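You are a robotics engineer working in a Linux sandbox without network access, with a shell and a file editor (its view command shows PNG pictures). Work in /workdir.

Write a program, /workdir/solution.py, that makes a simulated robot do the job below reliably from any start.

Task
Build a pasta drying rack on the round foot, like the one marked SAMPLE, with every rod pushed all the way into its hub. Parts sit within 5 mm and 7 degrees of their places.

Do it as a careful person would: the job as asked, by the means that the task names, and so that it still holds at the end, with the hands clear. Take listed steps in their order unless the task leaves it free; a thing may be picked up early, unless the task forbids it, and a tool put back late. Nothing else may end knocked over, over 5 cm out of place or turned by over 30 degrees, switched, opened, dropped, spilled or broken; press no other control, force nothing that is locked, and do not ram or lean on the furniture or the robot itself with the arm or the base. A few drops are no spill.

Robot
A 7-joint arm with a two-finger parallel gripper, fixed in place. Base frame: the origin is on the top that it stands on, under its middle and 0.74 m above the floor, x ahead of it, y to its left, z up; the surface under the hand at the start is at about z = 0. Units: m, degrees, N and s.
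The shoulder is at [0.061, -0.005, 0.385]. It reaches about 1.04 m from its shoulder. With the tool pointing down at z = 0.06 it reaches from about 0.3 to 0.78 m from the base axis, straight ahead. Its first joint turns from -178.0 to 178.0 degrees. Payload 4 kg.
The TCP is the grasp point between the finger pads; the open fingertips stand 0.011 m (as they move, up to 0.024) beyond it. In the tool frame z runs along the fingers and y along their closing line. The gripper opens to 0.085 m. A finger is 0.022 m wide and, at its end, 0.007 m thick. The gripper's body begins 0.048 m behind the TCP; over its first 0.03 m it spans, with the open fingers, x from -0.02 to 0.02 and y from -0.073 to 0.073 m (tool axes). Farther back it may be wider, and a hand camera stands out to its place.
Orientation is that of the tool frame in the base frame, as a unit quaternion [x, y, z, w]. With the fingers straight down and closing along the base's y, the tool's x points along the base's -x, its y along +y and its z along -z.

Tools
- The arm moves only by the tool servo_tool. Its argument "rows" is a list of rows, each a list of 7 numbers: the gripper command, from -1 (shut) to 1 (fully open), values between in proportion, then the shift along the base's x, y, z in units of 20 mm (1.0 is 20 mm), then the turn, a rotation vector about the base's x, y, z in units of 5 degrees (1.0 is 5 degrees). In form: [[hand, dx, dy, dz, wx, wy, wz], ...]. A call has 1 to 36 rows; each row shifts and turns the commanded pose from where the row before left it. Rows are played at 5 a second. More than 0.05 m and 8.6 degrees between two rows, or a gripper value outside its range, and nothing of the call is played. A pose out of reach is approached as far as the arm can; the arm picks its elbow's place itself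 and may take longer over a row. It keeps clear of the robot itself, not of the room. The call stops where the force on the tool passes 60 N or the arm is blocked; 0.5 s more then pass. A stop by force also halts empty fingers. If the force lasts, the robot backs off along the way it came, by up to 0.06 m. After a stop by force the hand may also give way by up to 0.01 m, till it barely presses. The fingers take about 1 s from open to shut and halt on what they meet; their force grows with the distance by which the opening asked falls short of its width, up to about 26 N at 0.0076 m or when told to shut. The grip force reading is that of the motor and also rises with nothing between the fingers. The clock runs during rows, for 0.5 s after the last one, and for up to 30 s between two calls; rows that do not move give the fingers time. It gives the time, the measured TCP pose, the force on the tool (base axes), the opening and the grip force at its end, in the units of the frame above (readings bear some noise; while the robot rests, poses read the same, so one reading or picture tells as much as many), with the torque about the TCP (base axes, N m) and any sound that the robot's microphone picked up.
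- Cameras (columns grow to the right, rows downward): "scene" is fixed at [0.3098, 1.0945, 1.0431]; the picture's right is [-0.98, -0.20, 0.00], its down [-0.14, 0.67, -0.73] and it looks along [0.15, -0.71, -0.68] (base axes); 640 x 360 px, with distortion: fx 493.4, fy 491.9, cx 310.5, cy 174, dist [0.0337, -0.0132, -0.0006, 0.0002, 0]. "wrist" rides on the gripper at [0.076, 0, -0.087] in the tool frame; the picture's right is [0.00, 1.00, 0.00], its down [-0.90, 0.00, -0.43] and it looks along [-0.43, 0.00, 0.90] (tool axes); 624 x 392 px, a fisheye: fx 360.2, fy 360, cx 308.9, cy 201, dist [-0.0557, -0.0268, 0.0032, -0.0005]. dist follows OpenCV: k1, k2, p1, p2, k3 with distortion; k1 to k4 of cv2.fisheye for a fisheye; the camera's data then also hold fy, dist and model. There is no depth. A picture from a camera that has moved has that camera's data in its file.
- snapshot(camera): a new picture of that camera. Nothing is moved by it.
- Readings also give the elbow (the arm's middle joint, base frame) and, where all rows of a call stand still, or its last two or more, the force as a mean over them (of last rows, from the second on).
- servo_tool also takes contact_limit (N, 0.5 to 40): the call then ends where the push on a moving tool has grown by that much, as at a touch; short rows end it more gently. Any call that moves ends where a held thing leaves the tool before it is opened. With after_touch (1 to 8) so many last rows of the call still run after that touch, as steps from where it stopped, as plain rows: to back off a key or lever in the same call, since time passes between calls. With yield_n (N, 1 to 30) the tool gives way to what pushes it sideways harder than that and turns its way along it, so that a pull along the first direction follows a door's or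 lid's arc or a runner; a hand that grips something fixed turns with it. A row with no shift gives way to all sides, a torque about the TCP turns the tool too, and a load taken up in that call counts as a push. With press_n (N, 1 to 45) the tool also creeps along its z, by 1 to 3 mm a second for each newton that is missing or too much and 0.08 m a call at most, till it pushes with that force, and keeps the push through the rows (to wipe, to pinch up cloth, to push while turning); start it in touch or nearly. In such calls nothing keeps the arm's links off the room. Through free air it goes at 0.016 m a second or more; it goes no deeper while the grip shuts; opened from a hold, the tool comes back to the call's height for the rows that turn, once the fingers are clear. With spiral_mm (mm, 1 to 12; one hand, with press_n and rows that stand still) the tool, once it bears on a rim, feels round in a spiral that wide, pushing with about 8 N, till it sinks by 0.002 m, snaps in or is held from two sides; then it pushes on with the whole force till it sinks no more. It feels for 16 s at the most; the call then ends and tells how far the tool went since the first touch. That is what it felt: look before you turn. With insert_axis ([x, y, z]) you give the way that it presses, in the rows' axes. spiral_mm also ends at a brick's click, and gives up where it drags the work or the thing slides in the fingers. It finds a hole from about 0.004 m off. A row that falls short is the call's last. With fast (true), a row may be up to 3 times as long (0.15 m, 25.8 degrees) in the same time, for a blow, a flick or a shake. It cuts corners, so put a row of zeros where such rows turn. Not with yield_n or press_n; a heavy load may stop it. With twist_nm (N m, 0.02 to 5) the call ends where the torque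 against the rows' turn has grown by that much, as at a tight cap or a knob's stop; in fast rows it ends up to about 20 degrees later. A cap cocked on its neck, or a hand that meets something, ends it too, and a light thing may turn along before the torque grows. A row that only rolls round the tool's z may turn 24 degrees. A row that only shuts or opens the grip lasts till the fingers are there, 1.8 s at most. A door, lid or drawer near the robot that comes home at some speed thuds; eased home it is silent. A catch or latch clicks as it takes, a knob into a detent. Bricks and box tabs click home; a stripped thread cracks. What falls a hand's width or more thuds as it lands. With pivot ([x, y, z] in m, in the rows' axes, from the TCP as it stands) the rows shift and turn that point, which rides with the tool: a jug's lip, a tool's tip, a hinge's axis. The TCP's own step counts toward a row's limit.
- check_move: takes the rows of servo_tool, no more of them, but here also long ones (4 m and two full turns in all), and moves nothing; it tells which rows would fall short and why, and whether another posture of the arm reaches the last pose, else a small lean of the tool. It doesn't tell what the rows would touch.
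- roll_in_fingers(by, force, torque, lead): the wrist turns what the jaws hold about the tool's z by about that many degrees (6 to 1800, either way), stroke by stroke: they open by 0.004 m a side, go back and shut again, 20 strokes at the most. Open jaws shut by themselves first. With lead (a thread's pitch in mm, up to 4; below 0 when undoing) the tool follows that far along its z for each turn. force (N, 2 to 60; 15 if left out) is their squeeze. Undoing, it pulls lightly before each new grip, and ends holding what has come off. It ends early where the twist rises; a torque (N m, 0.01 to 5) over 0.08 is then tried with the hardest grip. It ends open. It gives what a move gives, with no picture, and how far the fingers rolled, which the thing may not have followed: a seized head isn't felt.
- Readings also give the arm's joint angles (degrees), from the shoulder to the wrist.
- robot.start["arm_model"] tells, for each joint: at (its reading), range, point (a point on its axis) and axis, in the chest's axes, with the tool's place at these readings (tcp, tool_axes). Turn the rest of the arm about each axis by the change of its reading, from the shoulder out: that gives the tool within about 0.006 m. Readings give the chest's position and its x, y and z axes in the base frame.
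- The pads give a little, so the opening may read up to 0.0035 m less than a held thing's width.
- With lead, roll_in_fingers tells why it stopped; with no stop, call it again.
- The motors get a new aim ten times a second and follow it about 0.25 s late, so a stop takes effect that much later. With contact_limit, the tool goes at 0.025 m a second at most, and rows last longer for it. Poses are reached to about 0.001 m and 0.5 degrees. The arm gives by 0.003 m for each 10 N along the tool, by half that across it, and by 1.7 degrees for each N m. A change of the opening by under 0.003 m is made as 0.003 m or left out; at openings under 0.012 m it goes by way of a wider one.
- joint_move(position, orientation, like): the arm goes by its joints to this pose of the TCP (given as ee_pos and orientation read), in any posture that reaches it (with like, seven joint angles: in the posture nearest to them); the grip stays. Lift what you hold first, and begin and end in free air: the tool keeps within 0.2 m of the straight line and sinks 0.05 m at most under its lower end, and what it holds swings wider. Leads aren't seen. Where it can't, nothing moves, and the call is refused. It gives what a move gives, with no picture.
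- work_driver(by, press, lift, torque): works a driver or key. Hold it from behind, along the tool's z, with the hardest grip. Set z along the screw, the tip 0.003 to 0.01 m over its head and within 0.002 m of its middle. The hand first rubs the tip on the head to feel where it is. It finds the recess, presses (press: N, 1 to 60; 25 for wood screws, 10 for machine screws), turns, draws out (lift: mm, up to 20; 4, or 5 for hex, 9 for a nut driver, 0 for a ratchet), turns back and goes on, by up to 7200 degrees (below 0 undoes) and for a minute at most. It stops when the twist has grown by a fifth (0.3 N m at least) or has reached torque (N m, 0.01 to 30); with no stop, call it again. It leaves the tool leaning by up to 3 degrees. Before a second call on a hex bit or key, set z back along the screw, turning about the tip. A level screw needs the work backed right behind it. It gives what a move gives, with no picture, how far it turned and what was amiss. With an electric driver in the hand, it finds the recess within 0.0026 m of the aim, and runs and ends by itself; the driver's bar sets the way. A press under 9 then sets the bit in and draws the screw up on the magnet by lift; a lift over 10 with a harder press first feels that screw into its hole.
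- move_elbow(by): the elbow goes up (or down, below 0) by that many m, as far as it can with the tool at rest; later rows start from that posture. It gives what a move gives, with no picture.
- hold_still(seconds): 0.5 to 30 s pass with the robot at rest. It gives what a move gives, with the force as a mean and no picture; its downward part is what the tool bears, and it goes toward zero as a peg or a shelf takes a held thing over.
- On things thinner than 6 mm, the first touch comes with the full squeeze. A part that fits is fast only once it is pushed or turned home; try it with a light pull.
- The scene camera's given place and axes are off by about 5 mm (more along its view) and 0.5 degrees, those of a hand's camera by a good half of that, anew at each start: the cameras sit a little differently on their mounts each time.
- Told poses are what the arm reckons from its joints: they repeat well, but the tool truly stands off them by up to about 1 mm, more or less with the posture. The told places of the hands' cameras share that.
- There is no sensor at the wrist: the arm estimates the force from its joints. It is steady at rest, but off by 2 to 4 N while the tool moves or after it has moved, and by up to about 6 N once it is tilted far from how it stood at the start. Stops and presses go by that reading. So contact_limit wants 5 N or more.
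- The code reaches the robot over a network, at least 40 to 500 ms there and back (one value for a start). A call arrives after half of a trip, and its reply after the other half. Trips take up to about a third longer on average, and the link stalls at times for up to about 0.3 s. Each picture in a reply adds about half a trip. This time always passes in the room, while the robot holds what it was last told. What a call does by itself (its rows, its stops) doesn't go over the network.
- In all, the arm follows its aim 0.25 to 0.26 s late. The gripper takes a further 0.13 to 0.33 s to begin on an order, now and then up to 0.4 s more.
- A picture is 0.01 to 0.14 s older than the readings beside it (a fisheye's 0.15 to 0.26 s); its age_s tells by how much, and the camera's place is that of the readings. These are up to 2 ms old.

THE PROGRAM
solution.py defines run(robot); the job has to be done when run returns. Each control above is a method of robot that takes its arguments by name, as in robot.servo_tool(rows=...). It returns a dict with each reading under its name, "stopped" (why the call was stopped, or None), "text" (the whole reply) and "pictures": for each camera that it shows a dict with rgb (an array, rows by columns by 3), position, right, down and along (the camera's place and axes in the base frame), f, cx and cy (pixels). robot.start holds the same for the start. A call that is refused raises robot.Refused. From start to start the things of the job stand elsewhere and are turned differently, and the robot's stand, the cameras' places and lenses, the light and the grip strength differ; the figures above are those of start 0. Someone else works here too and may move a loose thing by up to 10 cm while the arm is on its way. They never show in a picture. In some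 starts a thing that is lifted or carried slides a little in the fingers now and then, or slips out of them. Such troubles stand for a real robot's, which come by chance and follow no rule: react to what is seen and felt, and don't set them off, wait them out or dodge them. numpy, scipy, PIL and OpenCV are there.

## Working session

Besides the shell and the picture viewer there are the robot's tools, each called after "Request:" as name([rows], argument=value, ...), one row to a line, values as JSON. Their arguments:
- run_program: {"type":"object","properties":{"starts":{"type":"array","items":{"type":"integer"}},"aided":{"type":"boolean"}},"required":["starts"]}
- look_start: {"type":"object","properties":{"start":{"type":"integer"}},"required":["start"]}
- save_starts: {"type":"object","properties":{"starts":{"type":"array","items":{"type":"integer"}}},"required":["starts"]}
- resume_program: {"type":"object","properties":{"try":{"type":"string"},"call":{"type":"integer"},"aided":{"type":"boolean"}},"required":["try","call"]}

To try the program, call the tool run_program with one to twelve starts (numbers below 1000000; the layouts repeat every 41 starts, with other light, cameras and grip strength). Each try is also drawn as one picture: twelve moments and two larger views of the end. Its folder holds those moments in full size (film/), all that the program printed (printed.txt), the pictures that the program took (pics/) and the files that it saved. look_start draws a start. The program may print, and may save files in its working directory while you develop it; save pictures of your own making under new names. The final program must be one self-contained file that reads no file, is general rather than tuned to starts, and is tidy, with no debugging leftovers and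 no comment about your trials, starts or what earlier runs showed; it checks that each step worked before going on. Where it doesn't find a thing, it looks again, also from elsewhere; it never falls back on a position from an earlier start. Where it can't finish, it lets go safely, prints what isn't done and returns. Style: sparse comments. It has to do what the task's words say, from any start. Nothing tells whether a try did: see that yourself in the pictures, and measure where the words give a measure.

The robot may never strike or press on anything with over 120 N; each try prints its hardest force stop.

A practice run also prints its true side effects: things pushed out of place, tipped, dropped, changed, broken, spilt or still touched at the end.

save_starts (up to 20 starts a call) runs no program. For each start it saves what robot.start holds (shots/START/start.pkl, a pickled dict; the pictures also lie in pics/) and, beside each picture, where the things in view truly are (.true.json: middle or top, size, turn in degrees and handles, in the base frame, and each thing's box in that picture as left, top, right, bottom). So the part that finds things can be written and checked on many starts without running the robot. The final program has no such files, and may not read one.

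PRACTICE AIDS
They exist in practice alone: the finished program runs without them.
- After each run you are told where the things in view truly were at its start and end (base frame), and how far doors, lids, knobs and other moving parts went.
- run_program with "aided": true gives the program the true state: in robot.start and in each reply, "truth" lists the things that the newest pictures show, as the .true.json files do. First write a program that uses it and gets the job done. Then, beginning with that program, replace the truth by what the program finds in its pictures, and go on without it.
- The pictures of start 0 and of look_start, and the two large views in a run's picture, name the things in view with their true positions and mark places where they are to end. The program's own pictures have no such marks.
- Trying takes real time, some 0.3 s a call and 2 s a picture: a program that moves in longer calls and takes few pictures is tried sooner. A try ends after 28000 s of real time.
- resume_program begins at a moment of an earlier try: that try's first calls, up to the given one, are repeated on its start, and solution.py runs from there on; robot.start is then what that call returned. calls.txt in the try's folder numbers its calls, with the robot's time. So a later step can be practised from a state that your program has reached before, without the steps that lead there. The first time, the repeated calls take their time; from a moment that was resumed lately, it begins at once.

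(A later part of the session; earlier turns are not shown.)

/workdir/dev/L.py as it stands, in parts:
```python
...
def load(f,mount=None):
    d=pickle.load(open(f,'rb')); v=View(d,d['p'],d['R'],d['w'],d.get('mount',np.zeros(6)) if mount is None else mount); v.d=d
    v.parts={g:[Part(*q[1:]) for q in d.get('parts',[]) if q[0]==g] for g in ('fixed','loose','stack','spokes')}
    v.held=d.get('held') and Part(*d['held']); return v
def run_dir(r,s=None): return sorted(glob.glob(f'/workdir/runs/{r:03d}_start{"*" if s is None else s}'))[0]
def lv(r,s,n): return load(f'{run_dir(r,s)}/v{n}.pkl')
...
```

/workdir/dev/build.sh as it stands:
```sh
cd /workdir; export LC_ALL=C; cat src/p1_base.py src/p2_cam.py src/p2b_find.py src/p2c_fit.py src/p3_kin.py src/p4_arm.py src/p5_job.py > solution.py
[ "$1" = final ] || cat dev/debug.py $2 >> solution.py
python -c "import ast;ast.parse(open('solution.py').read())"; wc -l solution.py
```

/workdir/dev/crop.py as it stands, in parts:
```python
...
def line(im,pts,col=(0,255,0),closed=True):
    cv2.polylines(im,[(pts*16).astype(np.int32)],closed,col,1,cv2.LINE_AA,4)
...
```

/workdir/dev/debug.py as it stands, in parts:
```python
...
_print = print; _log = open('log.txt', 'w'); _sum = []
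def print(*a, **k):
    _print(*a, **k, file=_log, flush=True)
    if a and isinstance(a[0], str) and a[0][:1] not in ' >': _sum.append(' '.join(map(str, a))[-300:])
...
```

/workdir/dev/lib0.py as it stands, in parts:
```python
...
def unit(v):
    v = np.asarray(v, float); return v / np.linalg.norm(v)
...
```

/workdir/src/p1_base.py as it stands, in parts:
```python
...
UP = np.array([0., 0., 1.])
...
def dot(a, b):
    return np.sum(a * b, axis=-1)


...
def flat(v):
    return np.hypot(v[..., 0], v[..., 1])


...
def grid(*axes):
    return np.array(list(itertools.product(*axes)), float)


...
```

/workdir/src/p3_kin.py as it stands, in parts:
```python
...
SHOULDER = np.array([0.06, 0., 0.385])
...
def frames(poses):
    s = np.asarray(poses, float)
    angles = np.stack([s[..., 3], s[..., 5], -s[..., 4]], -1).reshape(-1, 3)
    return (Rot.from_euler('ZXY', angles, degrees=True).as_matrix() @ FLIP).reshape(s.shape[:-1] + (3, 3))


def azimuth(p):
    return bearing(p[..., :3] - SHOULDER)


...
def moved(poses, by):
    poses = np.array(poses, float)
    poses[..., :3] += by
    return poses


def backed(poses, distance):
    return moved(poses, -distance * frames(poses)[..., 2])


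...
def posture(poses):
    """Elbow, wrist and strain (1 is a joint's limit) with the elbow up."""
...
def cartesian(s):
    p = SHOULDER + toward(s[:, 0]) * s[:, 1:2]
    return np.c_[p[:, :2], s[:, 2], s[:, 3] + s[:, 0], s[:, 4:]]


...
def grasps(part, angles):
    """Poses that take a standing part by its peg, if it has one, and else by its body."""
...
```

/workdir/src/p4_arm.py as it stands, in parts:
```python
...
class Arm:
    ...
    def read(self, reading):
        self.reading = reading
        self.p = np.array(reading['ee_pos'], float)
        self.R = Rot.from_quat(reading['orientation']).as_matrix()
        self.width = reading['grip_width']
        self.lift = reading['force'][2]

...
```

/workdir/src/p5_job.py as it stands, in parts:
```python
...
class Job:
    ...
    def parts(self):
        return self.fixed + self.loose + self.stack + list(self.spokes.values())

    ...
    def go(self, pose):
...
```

```bash
cd /workdir && head -c 500 shots/0/pics/*scene*.true.json; python - <<'E'
exec(open('dev/L.py').read())
for i in range(40):
    T=json.load(open(glob.glob(f'shots/{i}/pics/*scene*.true.json')[0]))
    T=[v for v in T.values() if isinstance(v,list) and v and isinstance(v[0],dict)][0]
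    P=lambda n:[np.array(t.get('centre',t.get('middle'))) for t in T if n in t['name']]
    f=lambda ps:' '.join(f'{flat(p-SHOULDER):.2f}@{azimuth(p):.0f}' for p in ps)
    r=P('rod')
    print(i,'F',f(P('foot')),'P',f(P('post')),'H',f(P('hub')),'K',f(P('knob')),'R',f'{min(flat(p-SHOULDER) for p in r):.2f}-{max(flat(p-SHOULDER) for p in r):.2f} {min(map(azimuth,r)):.0f}..{max(map(azimuth,r)):.0f}')
E
```

```text
{"time_s": 0.0, "things": [{"name": "round rack foot", "centre": [0.569, 0.084, 0.02], "size": [0.164, 0.164, 0.039], "yaw": 127.0, "tilt": 0, "foot_top_z": [0.0, 0.039], "box": [265, 169, 321, 211]}, {"name": "rack post", "centre": [0.799, 0.087, 0.083], "size": [0.04, 0.04, 0.165], "yaw": -57.0, "tilt": 0, "foot_top_z": [0.0, 0.165], "box": [205, 139, 226, 187]}, {"name": "rack hub", "centre": [0.163, 0.368, 0.031], "size": [0.056, 0.056, 0.061], "yaw": -126.0, "tilt": 0, "foot_top_z": [0.0, 00 F 0.52@9 P 0.74@7 H 0.38@74 0.18@27 0.37@21 K  R 0.41-0.76 -10..56
1 F 0.34@-13 P 0.39@-44 H 0.58@-6 0.49@-7 0.29@16 K  R 0.48-0.66 -37..35
2 F 0.48@-11 P 0.44@-42 H 0.20@33 0.29@-16 0.61@4 K  R 0.51-0.69 -49..33
3 F 0.37@-4 P 0.53@-11 H 0.56@2 0.37@20 0.42@50 K  R 0.56-0.68 -38..36
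4 F 0.46@21 P 0.46@-4 H 0.61@27 0.44@71 0.26@32 K  R 0.50-0.66 -19..57
5 F 0.24@25 P 0.61@3 H 0.53@17 0.26@68 0.39@59 K  R 0.44-0.58 -14..75
6 F 0.51@41 P 0.36@31 H 0.28@67 0.27@46 0.42@84 K  R 0.57-0.64 15..77
7 F 0.46@-4 P 0.33@12 H 0.43@-23 0.41@16 0.48@39 K  R 0.54-0.63 -41..28
8 F 0.40@35 P 0.53@52 H 0.27@83 0.19@46 0.52@96 K  R 0.55-0.65 6..78
9 F 0.41@50 P 0.38@72 H 0.56@66 0.44@108 0.25@58 K  R 0.55-0.66 14..88
10 F 0.35@5 P 0.34@-21 H 0.51@0 0.35@33 0.41@58 K  R 0.51-0.59 -41..32
11 F 0.56@-9 P 0.74@-6 H 0.47@4 0.51@-30 0.34@-7 K  R 0.45-0.79 -28..32
12 F 0.39@13 P 0.36@-21 H 0.36@60 0.21@47 0.63@59 K  R 0.51-0.56 -25..48
13 F 0.50@-18 P 0.46@-32 H 0.32@-22 0.57@-3 0.27@-45 K  R 0.35-0.83 -26..18
14 F 0.30@-21 P 0.57@-12 H 0.59@-3 0.48@-13 0.45@40 K  R 0.51-0.59 -43..22
15 F 0.44@34 P 0.39@6 H 0.59@42 0.35@67 0.38@82 K  R 0.51-0.63 7..67
16 F 0.45@20 P 0.46@41 H 0.35@-4 0.64@17 0.27@19 K  R 0.46-0.74 -9..66
17 F 0.54@-27 P 0.61@-41 H 0.36@-25 0.41@-38 0.27@2 K  R 0.48-0.71 -65..9
18 F 0.47@55 P 0.46@27 H 0.42@90 0.31@39 0.64@65 K  R 0.59-0.66 25..90
19 F 0.45@-13 P 0.63@-16 H 0.59@-8 0.56@15 0.30@-23 K  R 0.46-0.78 -32..40
20 F 0.35@47 P 0.44@20 H 0.49@37 0.34@15 0.28@96 K  R 0.40-0.59 -6..83
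21 F 0.42@19 P 0.50@-9 H 0.59@30 0.59@68 0.59@40 K  R 0.40-0.72 -3..77
22 F 0.58@21 P 0.72@15 H 0.47@37 0.57@44 0.62@81 K  R 0.40-0.71 -2..72
23 F 0.45@-33 P 0.59@-41 H 0.46@-12 0.33@-47 0.25@39 K  R 0.34-0.72 -65..21
24 F 0.55@15 P 0.49@-19 H 0.54@46 0.30@23 0.41@8 K  R 0.35-0.66 -15..58
25 F 0.44@37 P 0.41@-3 H 0.60@47 0.35@14 0.23@30 K  R 0.51-0.63 3..70
26 F 0.34@2 P 0.22@-16 H 0.49@-16 0.50@-2 0.25@68 K  R 0.43-0.64 -49..42
27 F 0.40@36 P 0.21@18 H 0.55@52 0.27@107 0.36@90 K  R 0.52-0.68 13..83
28 F 0.41@10 P 0.48@-13 H 0.59@26 0.56@36 0.26@37 K  R 0.50-0.73 -10..65
29 F 0.45@41 P 0.48@21 H 0.60@40 0.37@86 0.28@65 K  R 0.55-0.69 -3..67
30 F 0.52@20 P 0.32@17 H 0.23@14 0.27@-8 0.34@67 K  R 0.46-0.65 -22..55
31 F 0.28@10 P 0.45@-12 H 0.54@-1 0.52@13 0.45@25 K  R 0.50-0.63 -32..51
32 F 0.50@4 P 0.71@6 H 0.54@24 0.27@-0 0.39@23 K  R 0.37-0.78 -14..64
33 F 0.38@42 P 0.40@9 H 0.52@34 0.53@84 0.34@97 K  R 0.53-0.60 5..66
34 F 0.30@55 P 0.52@1 H 0.57@65 0.57@53 0.47@42 K  R 0.41-0.63 12..90
35 F 0.59@19 P 0.58@1 H 0.33@-6 0.40@25 0.28@38 K  R 0.50-0.77 -11..60
36 F 0.36@32 P 0.63@-11 H 0.50@27 0.24@5 0.68@77 K  R 0.42-0.56 0..70
37 F 0.39@24 P 0.54@-0 H 0.52@43 0.16@46 0.40@52 K  R 0.39-0.69 5..80
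38 F 0.45@-17 P 0.50@-46 H 0.62@-13 0.15@28 0.48@6 K  R 0.39-0.73 -37..33
39 F 0.24@45 P 0.56@38 H 0.42@15 0.41@53 0.50@50 K  R 0.48-0.70 4..78
```

```bash
cd /workdir && python - <<'E'
exec(open('dev/L.py').read())
for s in (0,3,14,18,34,39):
    n=len(glob.glob(run_dir(24,s)+'/v*.pkl')); Q=np.array([pickle.load(open(f'{run_dir(24,s)}/v{i}.pkl','rb'))['q'] for i in range(n)])
    print(s,'min',Q.min(0),'max',Q.max(0))
    if s in (39,34,18):
        last=None; o=[]
        for i,q in enumerate(Q):
            if last is None or np.abs(q[:3]-last).max()>25: o.append(f'{i}:{q[0]:.0f},{q[1]:.0f},{q[2]:.0f},{q[6]:.0f}'); last=q[:3]
        print(' '.join(o))
E
```

```text
0 min [ -2.9 -11.8  -7.3  27.8 -42.7  23.1 -74.8] max [ 79.4  76.4  50.4 130.   15.5  80.6  85.9]
3 min [ -50.6  -71.1  -47.3   46.6  -68.3   22.3 -126.6] max [171.5  67.7 155.5 128.5  70.7 108.7 142.9]
14 min [ -59.4   -9.3  -37.9   56.6  -43.    22.8 -127.8] max [ 61.7  65.6  74.3 133.5  28.7  97.2 147. ]
18 min [ -12.    -7.6  -34.3   46.7  -30.    23.4 -121.3] max [100.2  71.   44.1 130.5  25.4  84.7  80.4]
0:73,-5,-7,2 3:37,-8,31,-6 5:69,-1,-12,2 7:54,41,-2,-1 9:37,35,-28,73 11:56,44,1,2 13:78,34,34,-69 14:61,32,8,5 15:27,50,19,12 18:67,59,7,3 22:50,30,-7,46 23:67,30,18,-40 27:100,49,44,-88 29:34,30,10,22 31:87,27,31,-95 34:45,34,14,-6 36:74,20,19,-65 38:52,54,10,-0 40:21,23,-34,76 44:47,54,6,0 46:91,25,34,-100 52:12,62,23,-30 53:49,14,-12,47 55:7,61,14,-35 57:77,22,18,-103 63:5,62,10,-21 64:20,9,-30,59 66:-7,47,-18,41 72:79,24,14,-115
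34 min [  -4.    -8.   -63.1   66.5  -36.5   22.9 -138.6] max [ 80.8  61.2  34.7 133.9  43.7  97.1 121.3]
0:65,-6,10,-1 3:34,-8,33,-6 5:66,-1,-10,1 10:37,-7,19,-3 12:58,34,3,3 13:35,16,-26,79 15:63,38,10,11 16:81,42,35,-53 17:75,14,23,-80 19:14,37,23,12 21:50,39,11,10 26:16,39,26,15 28:64,8,5,-24 30:43,42,2,22 32:49,2,-4,10 34:58,47,-10,-4 36:28,20,-46,121 40:62,47,-10,-7 42:66,12,2,-35 46:81,45,-2,-31 48:74,12,13,-115 52:75,48,-16,-50 54:17,10,-34,67 58:45,52,-16,18 60:23,-1,-25,46 62:79,49,-15,-51 64:58,16,23,-139 68:79,54,-17,-44 70:36,6,-20,6 74:28,51,-7,5 76:54,5,-11,-92 80:26,52,-4,13 82:-1,12,-55,93 86:50,54,-27,22 88:1,-0,-44,79 90:19,54,-12,10 92:56,11,4,-136 96:14,57,-18,10 98:-1,-2,-47,48 102:7,54,-17,16 104:27,-5,-40,-65 108:2,61,-18,38 110:8,26,-63,107 116:15,49,-7,-23 119:21,0,-12,-74
39 min [ -83.5  -72.3 -137.2   53.5  -64.8   23.1 -133.9] max [142.6  70.2 140.1 137.7  57.2  95.9 126.1]
0:74,-5,-7,2 3:26,-8,37,-8 5:58,-1,-5,0 7:46,31,1,2 8:32,4,-13,58 10:38,36,-10,76 12:73,40,39,-41 15:38,38,34,30 18:66,44,27,20 24:55,6,10,-26 26:55,40,-5,38 28:48,-1,3,-2 30:54,47,-4,3 32:18,14,-37,126 36:54,48,-10,-8 38:71,10,2,-64 42:52,50,-18,-23 44:57,5,5,-129 48:51,53,-27,-36 50:-23,15,-63,56 56:-3,41,-26,19 58:-20,-16,-42,58 60:54,54,-28,-41 62:6,35,-88,110 66:65,68,-28,-39 68:26,6,-31,-21 74:-3,58,-14,13 75:14,-22,-28,54 77:-14,56,-29,5 79:6,8,-54,-25 83:-17,56,-32,1 84:-61,19,-124,28 86:-28,69,-54,6 88:-9,17,-78,-37 90:-38,50,-137,-6 91:-65,17,-126,-69 92:32,38,-74,-1 95:64,24,-22,-45 96:19,-8,30,-6 99:49,-1,-1,1 103:7,10,60,63 104:64,35,88,-16 105:66,30,4,27 109:25,57,39,-81 111:64,4,9,-16 117:16,57,20,39 118:34,-0,-0,61 120:58,59,-13,-108 122:13,-4,-5,77 123:-11,-13,-41,-64 124:44,56,-64,16 125:55,45,-36,-99 126:55,70,-62,54 128:-30,-5,-20,4 131:-4,-0,-61,4 134:101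,-6,11,-2 135:69,30,8,55 139:26,67,52,-94 141:84,8,6,-47 150:3,67,11,59 151:29,-10,-12,54 153:10,44,4,14 155:60,9,-22,-52 157:46,-4,15,40 159:77,16,-7,38 163:32,-7,27,-5 166:62,-1,-4,1 169:104,-6,14,-2 170:82,-37,99,22 171:99,-10,108,-24 172:115,-46,120,2 174:141,-66,130,-13
```

```bash
cd /workdir && cat > dev/x.py <<'E'
def run(robot):
  try:
    j = Job(robot); a = j.arm; a.opening = 0.085
    Q = lambda t: print(t, np.round(a.reading['joint angles']).astype(int).tolist(), round(a.reading['time_s']), a.reading['stopped'], ((a.p - a.pose[:3]) * 1e3).round(1))
    a.line(moved(a.pose, (0.46 - a.p[2]) * UP), 0.04); Q('up')
    def ov(d, p): j.go(cartesian(np.array([[d, 0.39 + 0.005 * p, 0.47, 0, p, 0]]))[0]); Q(f'ov{d},{p}')
    ov(45, 21); a.read(robot.move_elbow(by=0.1)); Q('el'); print(a.reading['text'][:200])
    for d, p in ((77, 21), (13, 21), (-10, 18), (20, 38), (70, 38), (88, 18), (-20, 10)): ov(d, p)
    a.read(robot.move_elbow(by=0.1)); Q('el')
    for d, p in ((88, 18),): ov(d, p)
    q = a.reading['joint angles']
    a.read(robot.joint_move(position=a.reading['ee_pos'], orientation=a.reading['orientation'], like=[88., q[1], 0, q[3], 0, q[5], 0])); Q('jm'); print(a.reading['text'][:200])
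  except Exception: print(traceback.format_exc()[-900:])
  _print('\n'.join(_sum))
E
bash dev/build.sh dbg dev/x.py
```

```text
1716 solution.py
```

Request:
run_program(starts=[39], aided=true)

```text
start 39: the program ran to its end; ended at 48 s after 13 calls; force stops 0; side effects: none; picture: runs/027_start39/film.png
truly, at the start (base frame, m): round rack foot middle [0.23, 0.168, 0.02], turned 12.0 degrees; rack post middle [0.5, 0.342, 0.083], turned 29.0 degrees; rack hub middle [0.47, 0.107, 0.031], turned 120.0 degrees; drying rod middle [0.755, 0.05, 0.018], turned 143.0 degrees; drying rod middle [0.731, 0.068, 0.018], turned 143.0 degrees; drying rod middle [0.705, 0.087, 0.018], turned 143.0 degrees; drying rod middle [0.68, 0.106, 0.018], turned 143.0 degrees; rack hub middle [0.307, 0.327, 0.031], turned 75.0 degrees; drying rod middle [0.654, 0.125, 0.018], turned 143.0 degrees; drying rod middle [0.628, 0.144, 0.018], turned 143.0 degrees; drying rod middle [0.263, 0.43, 0.018], turned 139.0 degrees; drying rod middle [0.239, 0.451, 0.018], turned 139.0 degrees; rack hub middle [0.381, 0.387, 0.031], turned 107.0 degrees; drying rod middle [0.215, 0.472, 0.018], turned 139.0 degrees; drying rod middle [0.19, 0.493, 0.018], turned 139.0 degrees; drying rod middle [0.166, 0.514, 0.018], turned 139.0 degrees
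truly, at the end (base frame, m): round rack foot middle [0.23, 0.168, 0.02], turned 12.0 degrees; rack post middle [0.5, 0.342, 0.083], turned 29.0 degrees; rack hub middle [0.47, 0.107, 0.031], turned 120.0 degrees; drying rod middle [0.755, 0.05, 0.018], turned 143.0 degrees; drying rod middle [0.731, 0.068, 0.018], turned 143.0 degrees; drying rod middle [0.705, 0.087, 0.018], turned 143.0 degrees; drying rod middle [0.68, 0.106, 0.018], turned 143.0 degrees; rack hub middle [0.307, 0.327, 0.031], turned 75.0 degrees; drying rod middle [0.654, 0.125, 0.018], turned 143.0 degrees; drying rod middle [0.628, 0.144, 0.018], turned 143.0 degrees; drying rod middle [0.263, 0.43, 0.018], turned 139.0 degrees; drying rod middle [0.239, 0.451, 0.018], turned 139.0 degrees; rack hub middle [0.381, 0.387, 0.031], turned 107.0 degrees; drying rod middle [0.215, 0.472, 0.018], turned 139.0 degrees; drying rod middle [0.19, 0.493, 0.018], turned 139.0 degrees; drying rod middle [0.166, 0.514, 0.018], turned 139.0 degrees
up [77, 24, -8, 66, 3, 90, 96] 2 None [-0.1  0.3  0.4]
ov45,21 [61, 10, 20, 88, -6, 62, 5] 7 None [-0.7 -0.1  0.1]
el [61, 10, 20, 88, -6, 62, 5] 8 None [-0.7 -0.   0. ]
time_s: 7.6
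ee_pos: [0.4093, 0.35, 0.47]
orientation: [0.908, 0.377, 0.167, -0.072]
force: [-0.6, 1.0, 0.3]
ft_torque: [-0.13, -0.2, -0.14]
grip_width: 0.0851
finger_force: 0.0
joint angles: [61.0, 9.
ov77,21 [71, 10, -7, 87, 2, 62, -2] 11 None [-0.6  0.1  0.4]
ov13,21 [30, 10, 21, 88, -5, 62, 4] 16 None [ 0.2 -0.4 -0.3]
ov-10,18 [14, 10, 30, 88, -7, 66, 6] 19 None [-0.6  0.5  0.3]
ov20,38 [34, 12, 17, 94, -8, 37, 7] 23 None [ 0.2 -0.4 -0.1]
ov70,38 [65, 12, -6, 93, 2, 37, -2] 27 None [ 0.6 -0.  -0.1]
ov88,18 [60, 12, -35, 86, 10, 66, -8] 30 None [-0.1  0.1 -0.1]
ov-20,10 [-70, 38, -96, 83, 45, 92, -40] 38 None [-0.4 -0.4  0.8]
el [-53, 14, -42, 83, 11, 76, -10] 41 None [-0.3 -0.1  0.3]
ov88,18 [40, 22, -70, 85, 27, 70, -22] 48 None [-0.6 -0.4 -0.5]
^^^^^^^^^^^^^^^^^^^^^^^^^^^^^^^^^^^^^^^^^^^^^^^^^^^^^^^^^^^^
           ~~~~~~~~~~~~^^
Refused: it found no way there; nothing moved
```

```bash
cd /workdir && grep -h "play False" runs/0{19,24}_start*/log.txt | sed -E 's/ miss.*//; s/[0-9.]+/N/g' | sort | uniq -c | sort -rn | head; grep -h "Setback" runs/024_start*/log.txt | sort | uniq -c; grep -B6 "missed the foot" runs/024_start0/log.txt | cut -c1-200;  grep -B4 "missed the foot" runs/024_start18/log.txt | cut -c1-200; grep "pick foot" runs/024_start*/log.txt | cut -c1-140
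```

```text
     59     play False stopped in row N: the force on the tool changed by
     10     play False stopped in row N: the force on the tool changed b
      5     play False None
      4     play False stopped in row N: the force on the tool passed its
      2     play False stopped in row N: the held thing left the tool; th
      2     play False stopped in row N: the force on the tool passed it
      1     play False stopped in row N: the held thing left the tool; t
      5 Setback: a rod did not go all the way in.
      1 Setback: a rod did not go into its hole.
      1 Setback: a rod is not where it was.
      1 Setback: found no free way for the arm.
      2 Setback: the arm did not get where it should.
      2 Setback: the fingers missed the foot.
      1 Setback: the fingers missed the rod.
      8 Setback: the knob is out of reach.
      6 Setback: the rack was not found again.
      3 Setback: the rod is not seen properly in the fingers.
      3 Setback: the rod slipped out of the fingers.
      m [v16] q0.92 hub[402.4 132.9  -0. ]y-0.0 d[ 2.9  0.3 -0. ] tilt 0.0
      m [v17] q0.97 hub[217.8  81.4  -0. ]y-0.0 d[ 3.   0.9 -0. ] tilt 0.0
      m [v18] q0.94 hub[162.7 368.   -0. ]y-0.0 d[ 2.9  2.2 -0. ] tilt 0.0
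> place_foot t=80
      m [v19] q1.00 foot[568.9  84.3  -0. ]y0.0 d[-0.1  0.2  0. ] tilt 0.0
    play True None miss [ 0.2 -0.5  0.1] pose [36.1  0.   0. ] F [-0.2, -1.4, 2.5] 
Setback: the fingers missed the foot.
      m [v19] q0.90 hub[ 59.2 417.5  -0. ]y0.0 d[ 5.6 -1.9 -0. ] tilt 0.0
> place_foot t=84
      m [v20] q1.00 foot[327.7 385.2  -0. ]y0.0 d[0.1 0.2 0. ] tilt 0.0
    play True None miss [ 0.4  0.5 -0.4] pose [132.6   0.    0. ] F [0.9, 0.3, 0.2] 
Setback: the fingers missed the foot.
runs/024_start0/log.txt:  pick foot[632.7 121.9   0. ]y35.8 f -> None w=0.0158 pose=[ 0.631  0.121  0.052 35.84   7.5    0.   ] q=[12.2, 57.
runs/024_start14/log.txt:  pick foot[ 337.5 -104.2   -0. ]y19.8 f -> None w=0.0161 pose=[  0.341  -0.103   0.052  19.795 -15.      0.   ] q=
runs/024_start18/log.txt:  pick foot[267.1 340.8  -0. ]y42.4 f -> None w=0.016 pose=[  0.265   0.343   0.052 -47.611  15.      0.   ] q=[94.
runs/024_start3/log.txt:  pick foot[431.2 -28.7  -0. ]y8.1 f -> None w=0.016 pose=[ 0.433 -0.029  0.052  8.131 -7.5    0.   ] q=[-3.3, 49.5,
runs/024_start34/log.txt:  pick foot[229.7 247.2  -0. ]y33.9 f -> None w=0.016 pose=[  0.233   0.249   0.052  33.938 -15.      0.   ] q=[54.
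runs/024_start39/log.txt:  pick foot[228.8 168.4  -0. ]y13.2 f -> None w=0.0161 pose=[  0.234   0.17    0.053  13.213 -22.5     0.   ] q=[49grep: runs/019_start*/log.txt: No such file or directory
```

```bash
cd /workdir && ls runs | sed -E 's/_start/ /' | awk '{a[$1]=a[$1]" "$2} END{for(k in a) print k":"a[k]}' | sort; ls runs/016_start9 | head -30; cat dev/collect.py | head -30; df -h /workdir | tail -1
```

```text
004: 3
005: 3
006: 3
007: 3
008: 3
009: 3
010: 3
011: 3
012: 3
013: 3
014: 3
015: 0 39
016: 10 14 18 2 30 34 37 38 6 9
017: 3
018: 3
019: 10 14 3 6
020: 14
021: 10
022: 10
023: 10
024: 0 14 18 3 34 39
025: 18
026: 18
027: 39
calls.txt
film.png
ft0.pkl
ft1.pkl
ft2.pkl
ft3.pkl
ft4.pkl
ft5.pkl
hub.pkl
printed.txt
rod.pkl
solution.py
sv0.pkl
sv1.pkl
sv2.pkl
sv3.pkl
sv4.pkl

import pickle
def run(robot):
    a = Arm(robot); T = robot.start['truth']
    def snap(name):
        o = robot.snapshot(camera='wrist'); d = dict(o['pictures']['wrist']); d.update(p=a.p, R=a.R, w=a.width, q=a.reading['joint angles'], truth=T)
        pickle.dump(d, open(name + '.pkl', 'wb'))
        a.reading['stopped'] and print(name, a.reading['stopped'])
    a.line(moved(a.pose, UP * (0.46 - a.p[2])), 0.04)
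    azs = [-65, -27, 10, 47, 85]
    P = cartesian(np.array([[z, 0.40, 0.47, 0, 25, 0] for z in azs], float))
    a.unwind(cartesian(np.array([[np.clip(azimuth(a.p), -65, 70), 0.40, 0.47, 0, 25, 0]]))[0])

    room = Room(); B = hand_balls(0.085)
    for i, p in enumerate(P):
        a.follow(room.route(a.pose, p, B)); snap(f'sv{i}')
    drums = [[*t['centre'][:2], t['size'][0] / 2, 0, t['size'][2]] for t in T if 'rod' not in t['name']]
    room = Room(drums=drums)
    def look(pt, hs, d, name):
        G = poses_at(pt, grid(hs, range(-30, 31, 10), range(-30, 31, 10))); H = backed(G, d)
        c = room.cost(H, B) + (G[:, 4] ** 2 + G[:, 5] ** 2) / 400
        if not np.isfinite(c.min()): print('no', name); return
        t = time.time(); r = room.route(a.pose, H[c.argmin()], B)
        a.follow(r); snap(name)
    f = at([t for t in T if 'foot' in t['name']][0]['centre'], 0.03); az = azimuth(f)
    for i, (h, d) in enumerate([(0, 0.21), (90, 0.21), (90, 0.08), (0, 0.08), (-90, 0.08), (-90, 0.21)]):
        look(f, [az + h], d, f'ft{i}')
    h = min([t for t in T if 'hub' in t['name']], key=lambda t: flat(np.array(t['centre']) - f))
    look(at(h['centre'], 0.0715), h['yaw'] + 30 + np.arange(4) * 90, 0.06, 'hub')
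    r = [t for t in T if 'rod' in t['name'] and azimuth(np.array(t['centre'])) > az]
/dev/vda        252G  2.7G   79G   4% /
```

```bash
cd /workdir && python - <<'E'
exec(open('dev/L.py').read())
s=pickle.load(open('shots/0/start.pkl','rb')); print([j['range'] for j in s['arm_model']['joints']] if 'joints' in s['arm_model'] else s['arm_model'])
v=lv(24,0,25); k=[p for p in v.parts['loose'] if p.kind=='knob'][0]; print(k.p,flat(k.p-SHOULDER),azimuth(k.p))
A=grid([azimuth(k.p)],np.arange(30,76,7.5),[0]); P=grasps(k,A)
def info(P):
    e,w,s=posture(P); f=unit(w-e); z=frames(P)[...,2]; out=unit((w-SHOULDER)*[1,1,0])
    return np.c_[np.linalg.norm(w-SHOULDER,axis=1),np.degrees(np.arctan2(dot(z,np.cross(np.cross(UP,out),f)),dot(z,f)))]
print(np.c_[A[:,1],info(P),info(backed(P,.09)),info(moved(P,.07*UP))].round(3))
for r,st in [(24,3),(24,14),(24,18),(24,34),(24,39),(19,10),(19,6)]:
    k=[p for p in lv(r,st,22).parts['loose'] if p.kind=='knob'][0]; print(st,flat(k.p-SHOULDER).round(2),azimuth(k.p).round())
E
```

```text
{'at': [15.46, 39.61, 45.17, 90.8, -30.65, 62.6, -142.39], 'range': [[-175.0, 175.0], [-126.0, 126.0], [-175.0, 175.0], [2.0, 145.0], [-175.0, 175.0], [-117.0, 117.0], [-175.0, 175.0]], 'point': [[0.06, 0.0, -0.1283], [0.0614, -0.0052, 0.0], [0.1924, 0.0244, 0.1621], [0.3238, 0.0654, 0.3213], [0.4727, -0.0421, 0.2225], [0.5474, -0.0993, 0.1738], [0.5475, -0.0991, 0.0063]], 'axis': [[0.0, 0.0, 1.0], [-0.2665, 0.9638, 0.0], [-0.6145, -0.1699, -0.7704], [0.3387, 0.8251, -0.4521], [-0.7039, 0.5411, 0.4602], [0.6097, 0.7927, 0.0005], [-0.0003, -0.0004, 1.0]], 'slides': [False, False, False, False, False, False, False], 'tcp': [0.5476, -0.099, -0.1357], 'tool_axes': [[-1.0, -0.0008, -0.0003], [-0.0008, 1.0, 0.0004], [0.0003, 0.0004, -1.0]]}
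[ 0.9949 -0.077  -0.    ] 0.9380715398737669 -4.705827005286065
[[ 30.      0.782  53.666   0.732  53.449   0.777  58.801]
 [ 37.5     0.75   44.095   0.688  25.413   0.743  49.441]
 [ 45.      0.724  22.323   0.651   6.101   0.714  23.492]
 [ 52.5     0.703   3.956   0.622 -10.986   0.69    5.729]
 [ 60.      0.69  -10.627   0.603 -26.513   0.673  -9.21 ]
 [ 67.5     0.685 -23.001   0.595 -40.425   0.663 -22.337]
 [ 75.      0.688 -33.316   0.599 -52.425   0.662 -33.779]]
3 0.6 -10.0
14 0.69 -30.0
18 0.49 17.0
34 0.39 25.0
39 0.53 25.0
10 0.58 -60.0
6 0.41 21.0
```

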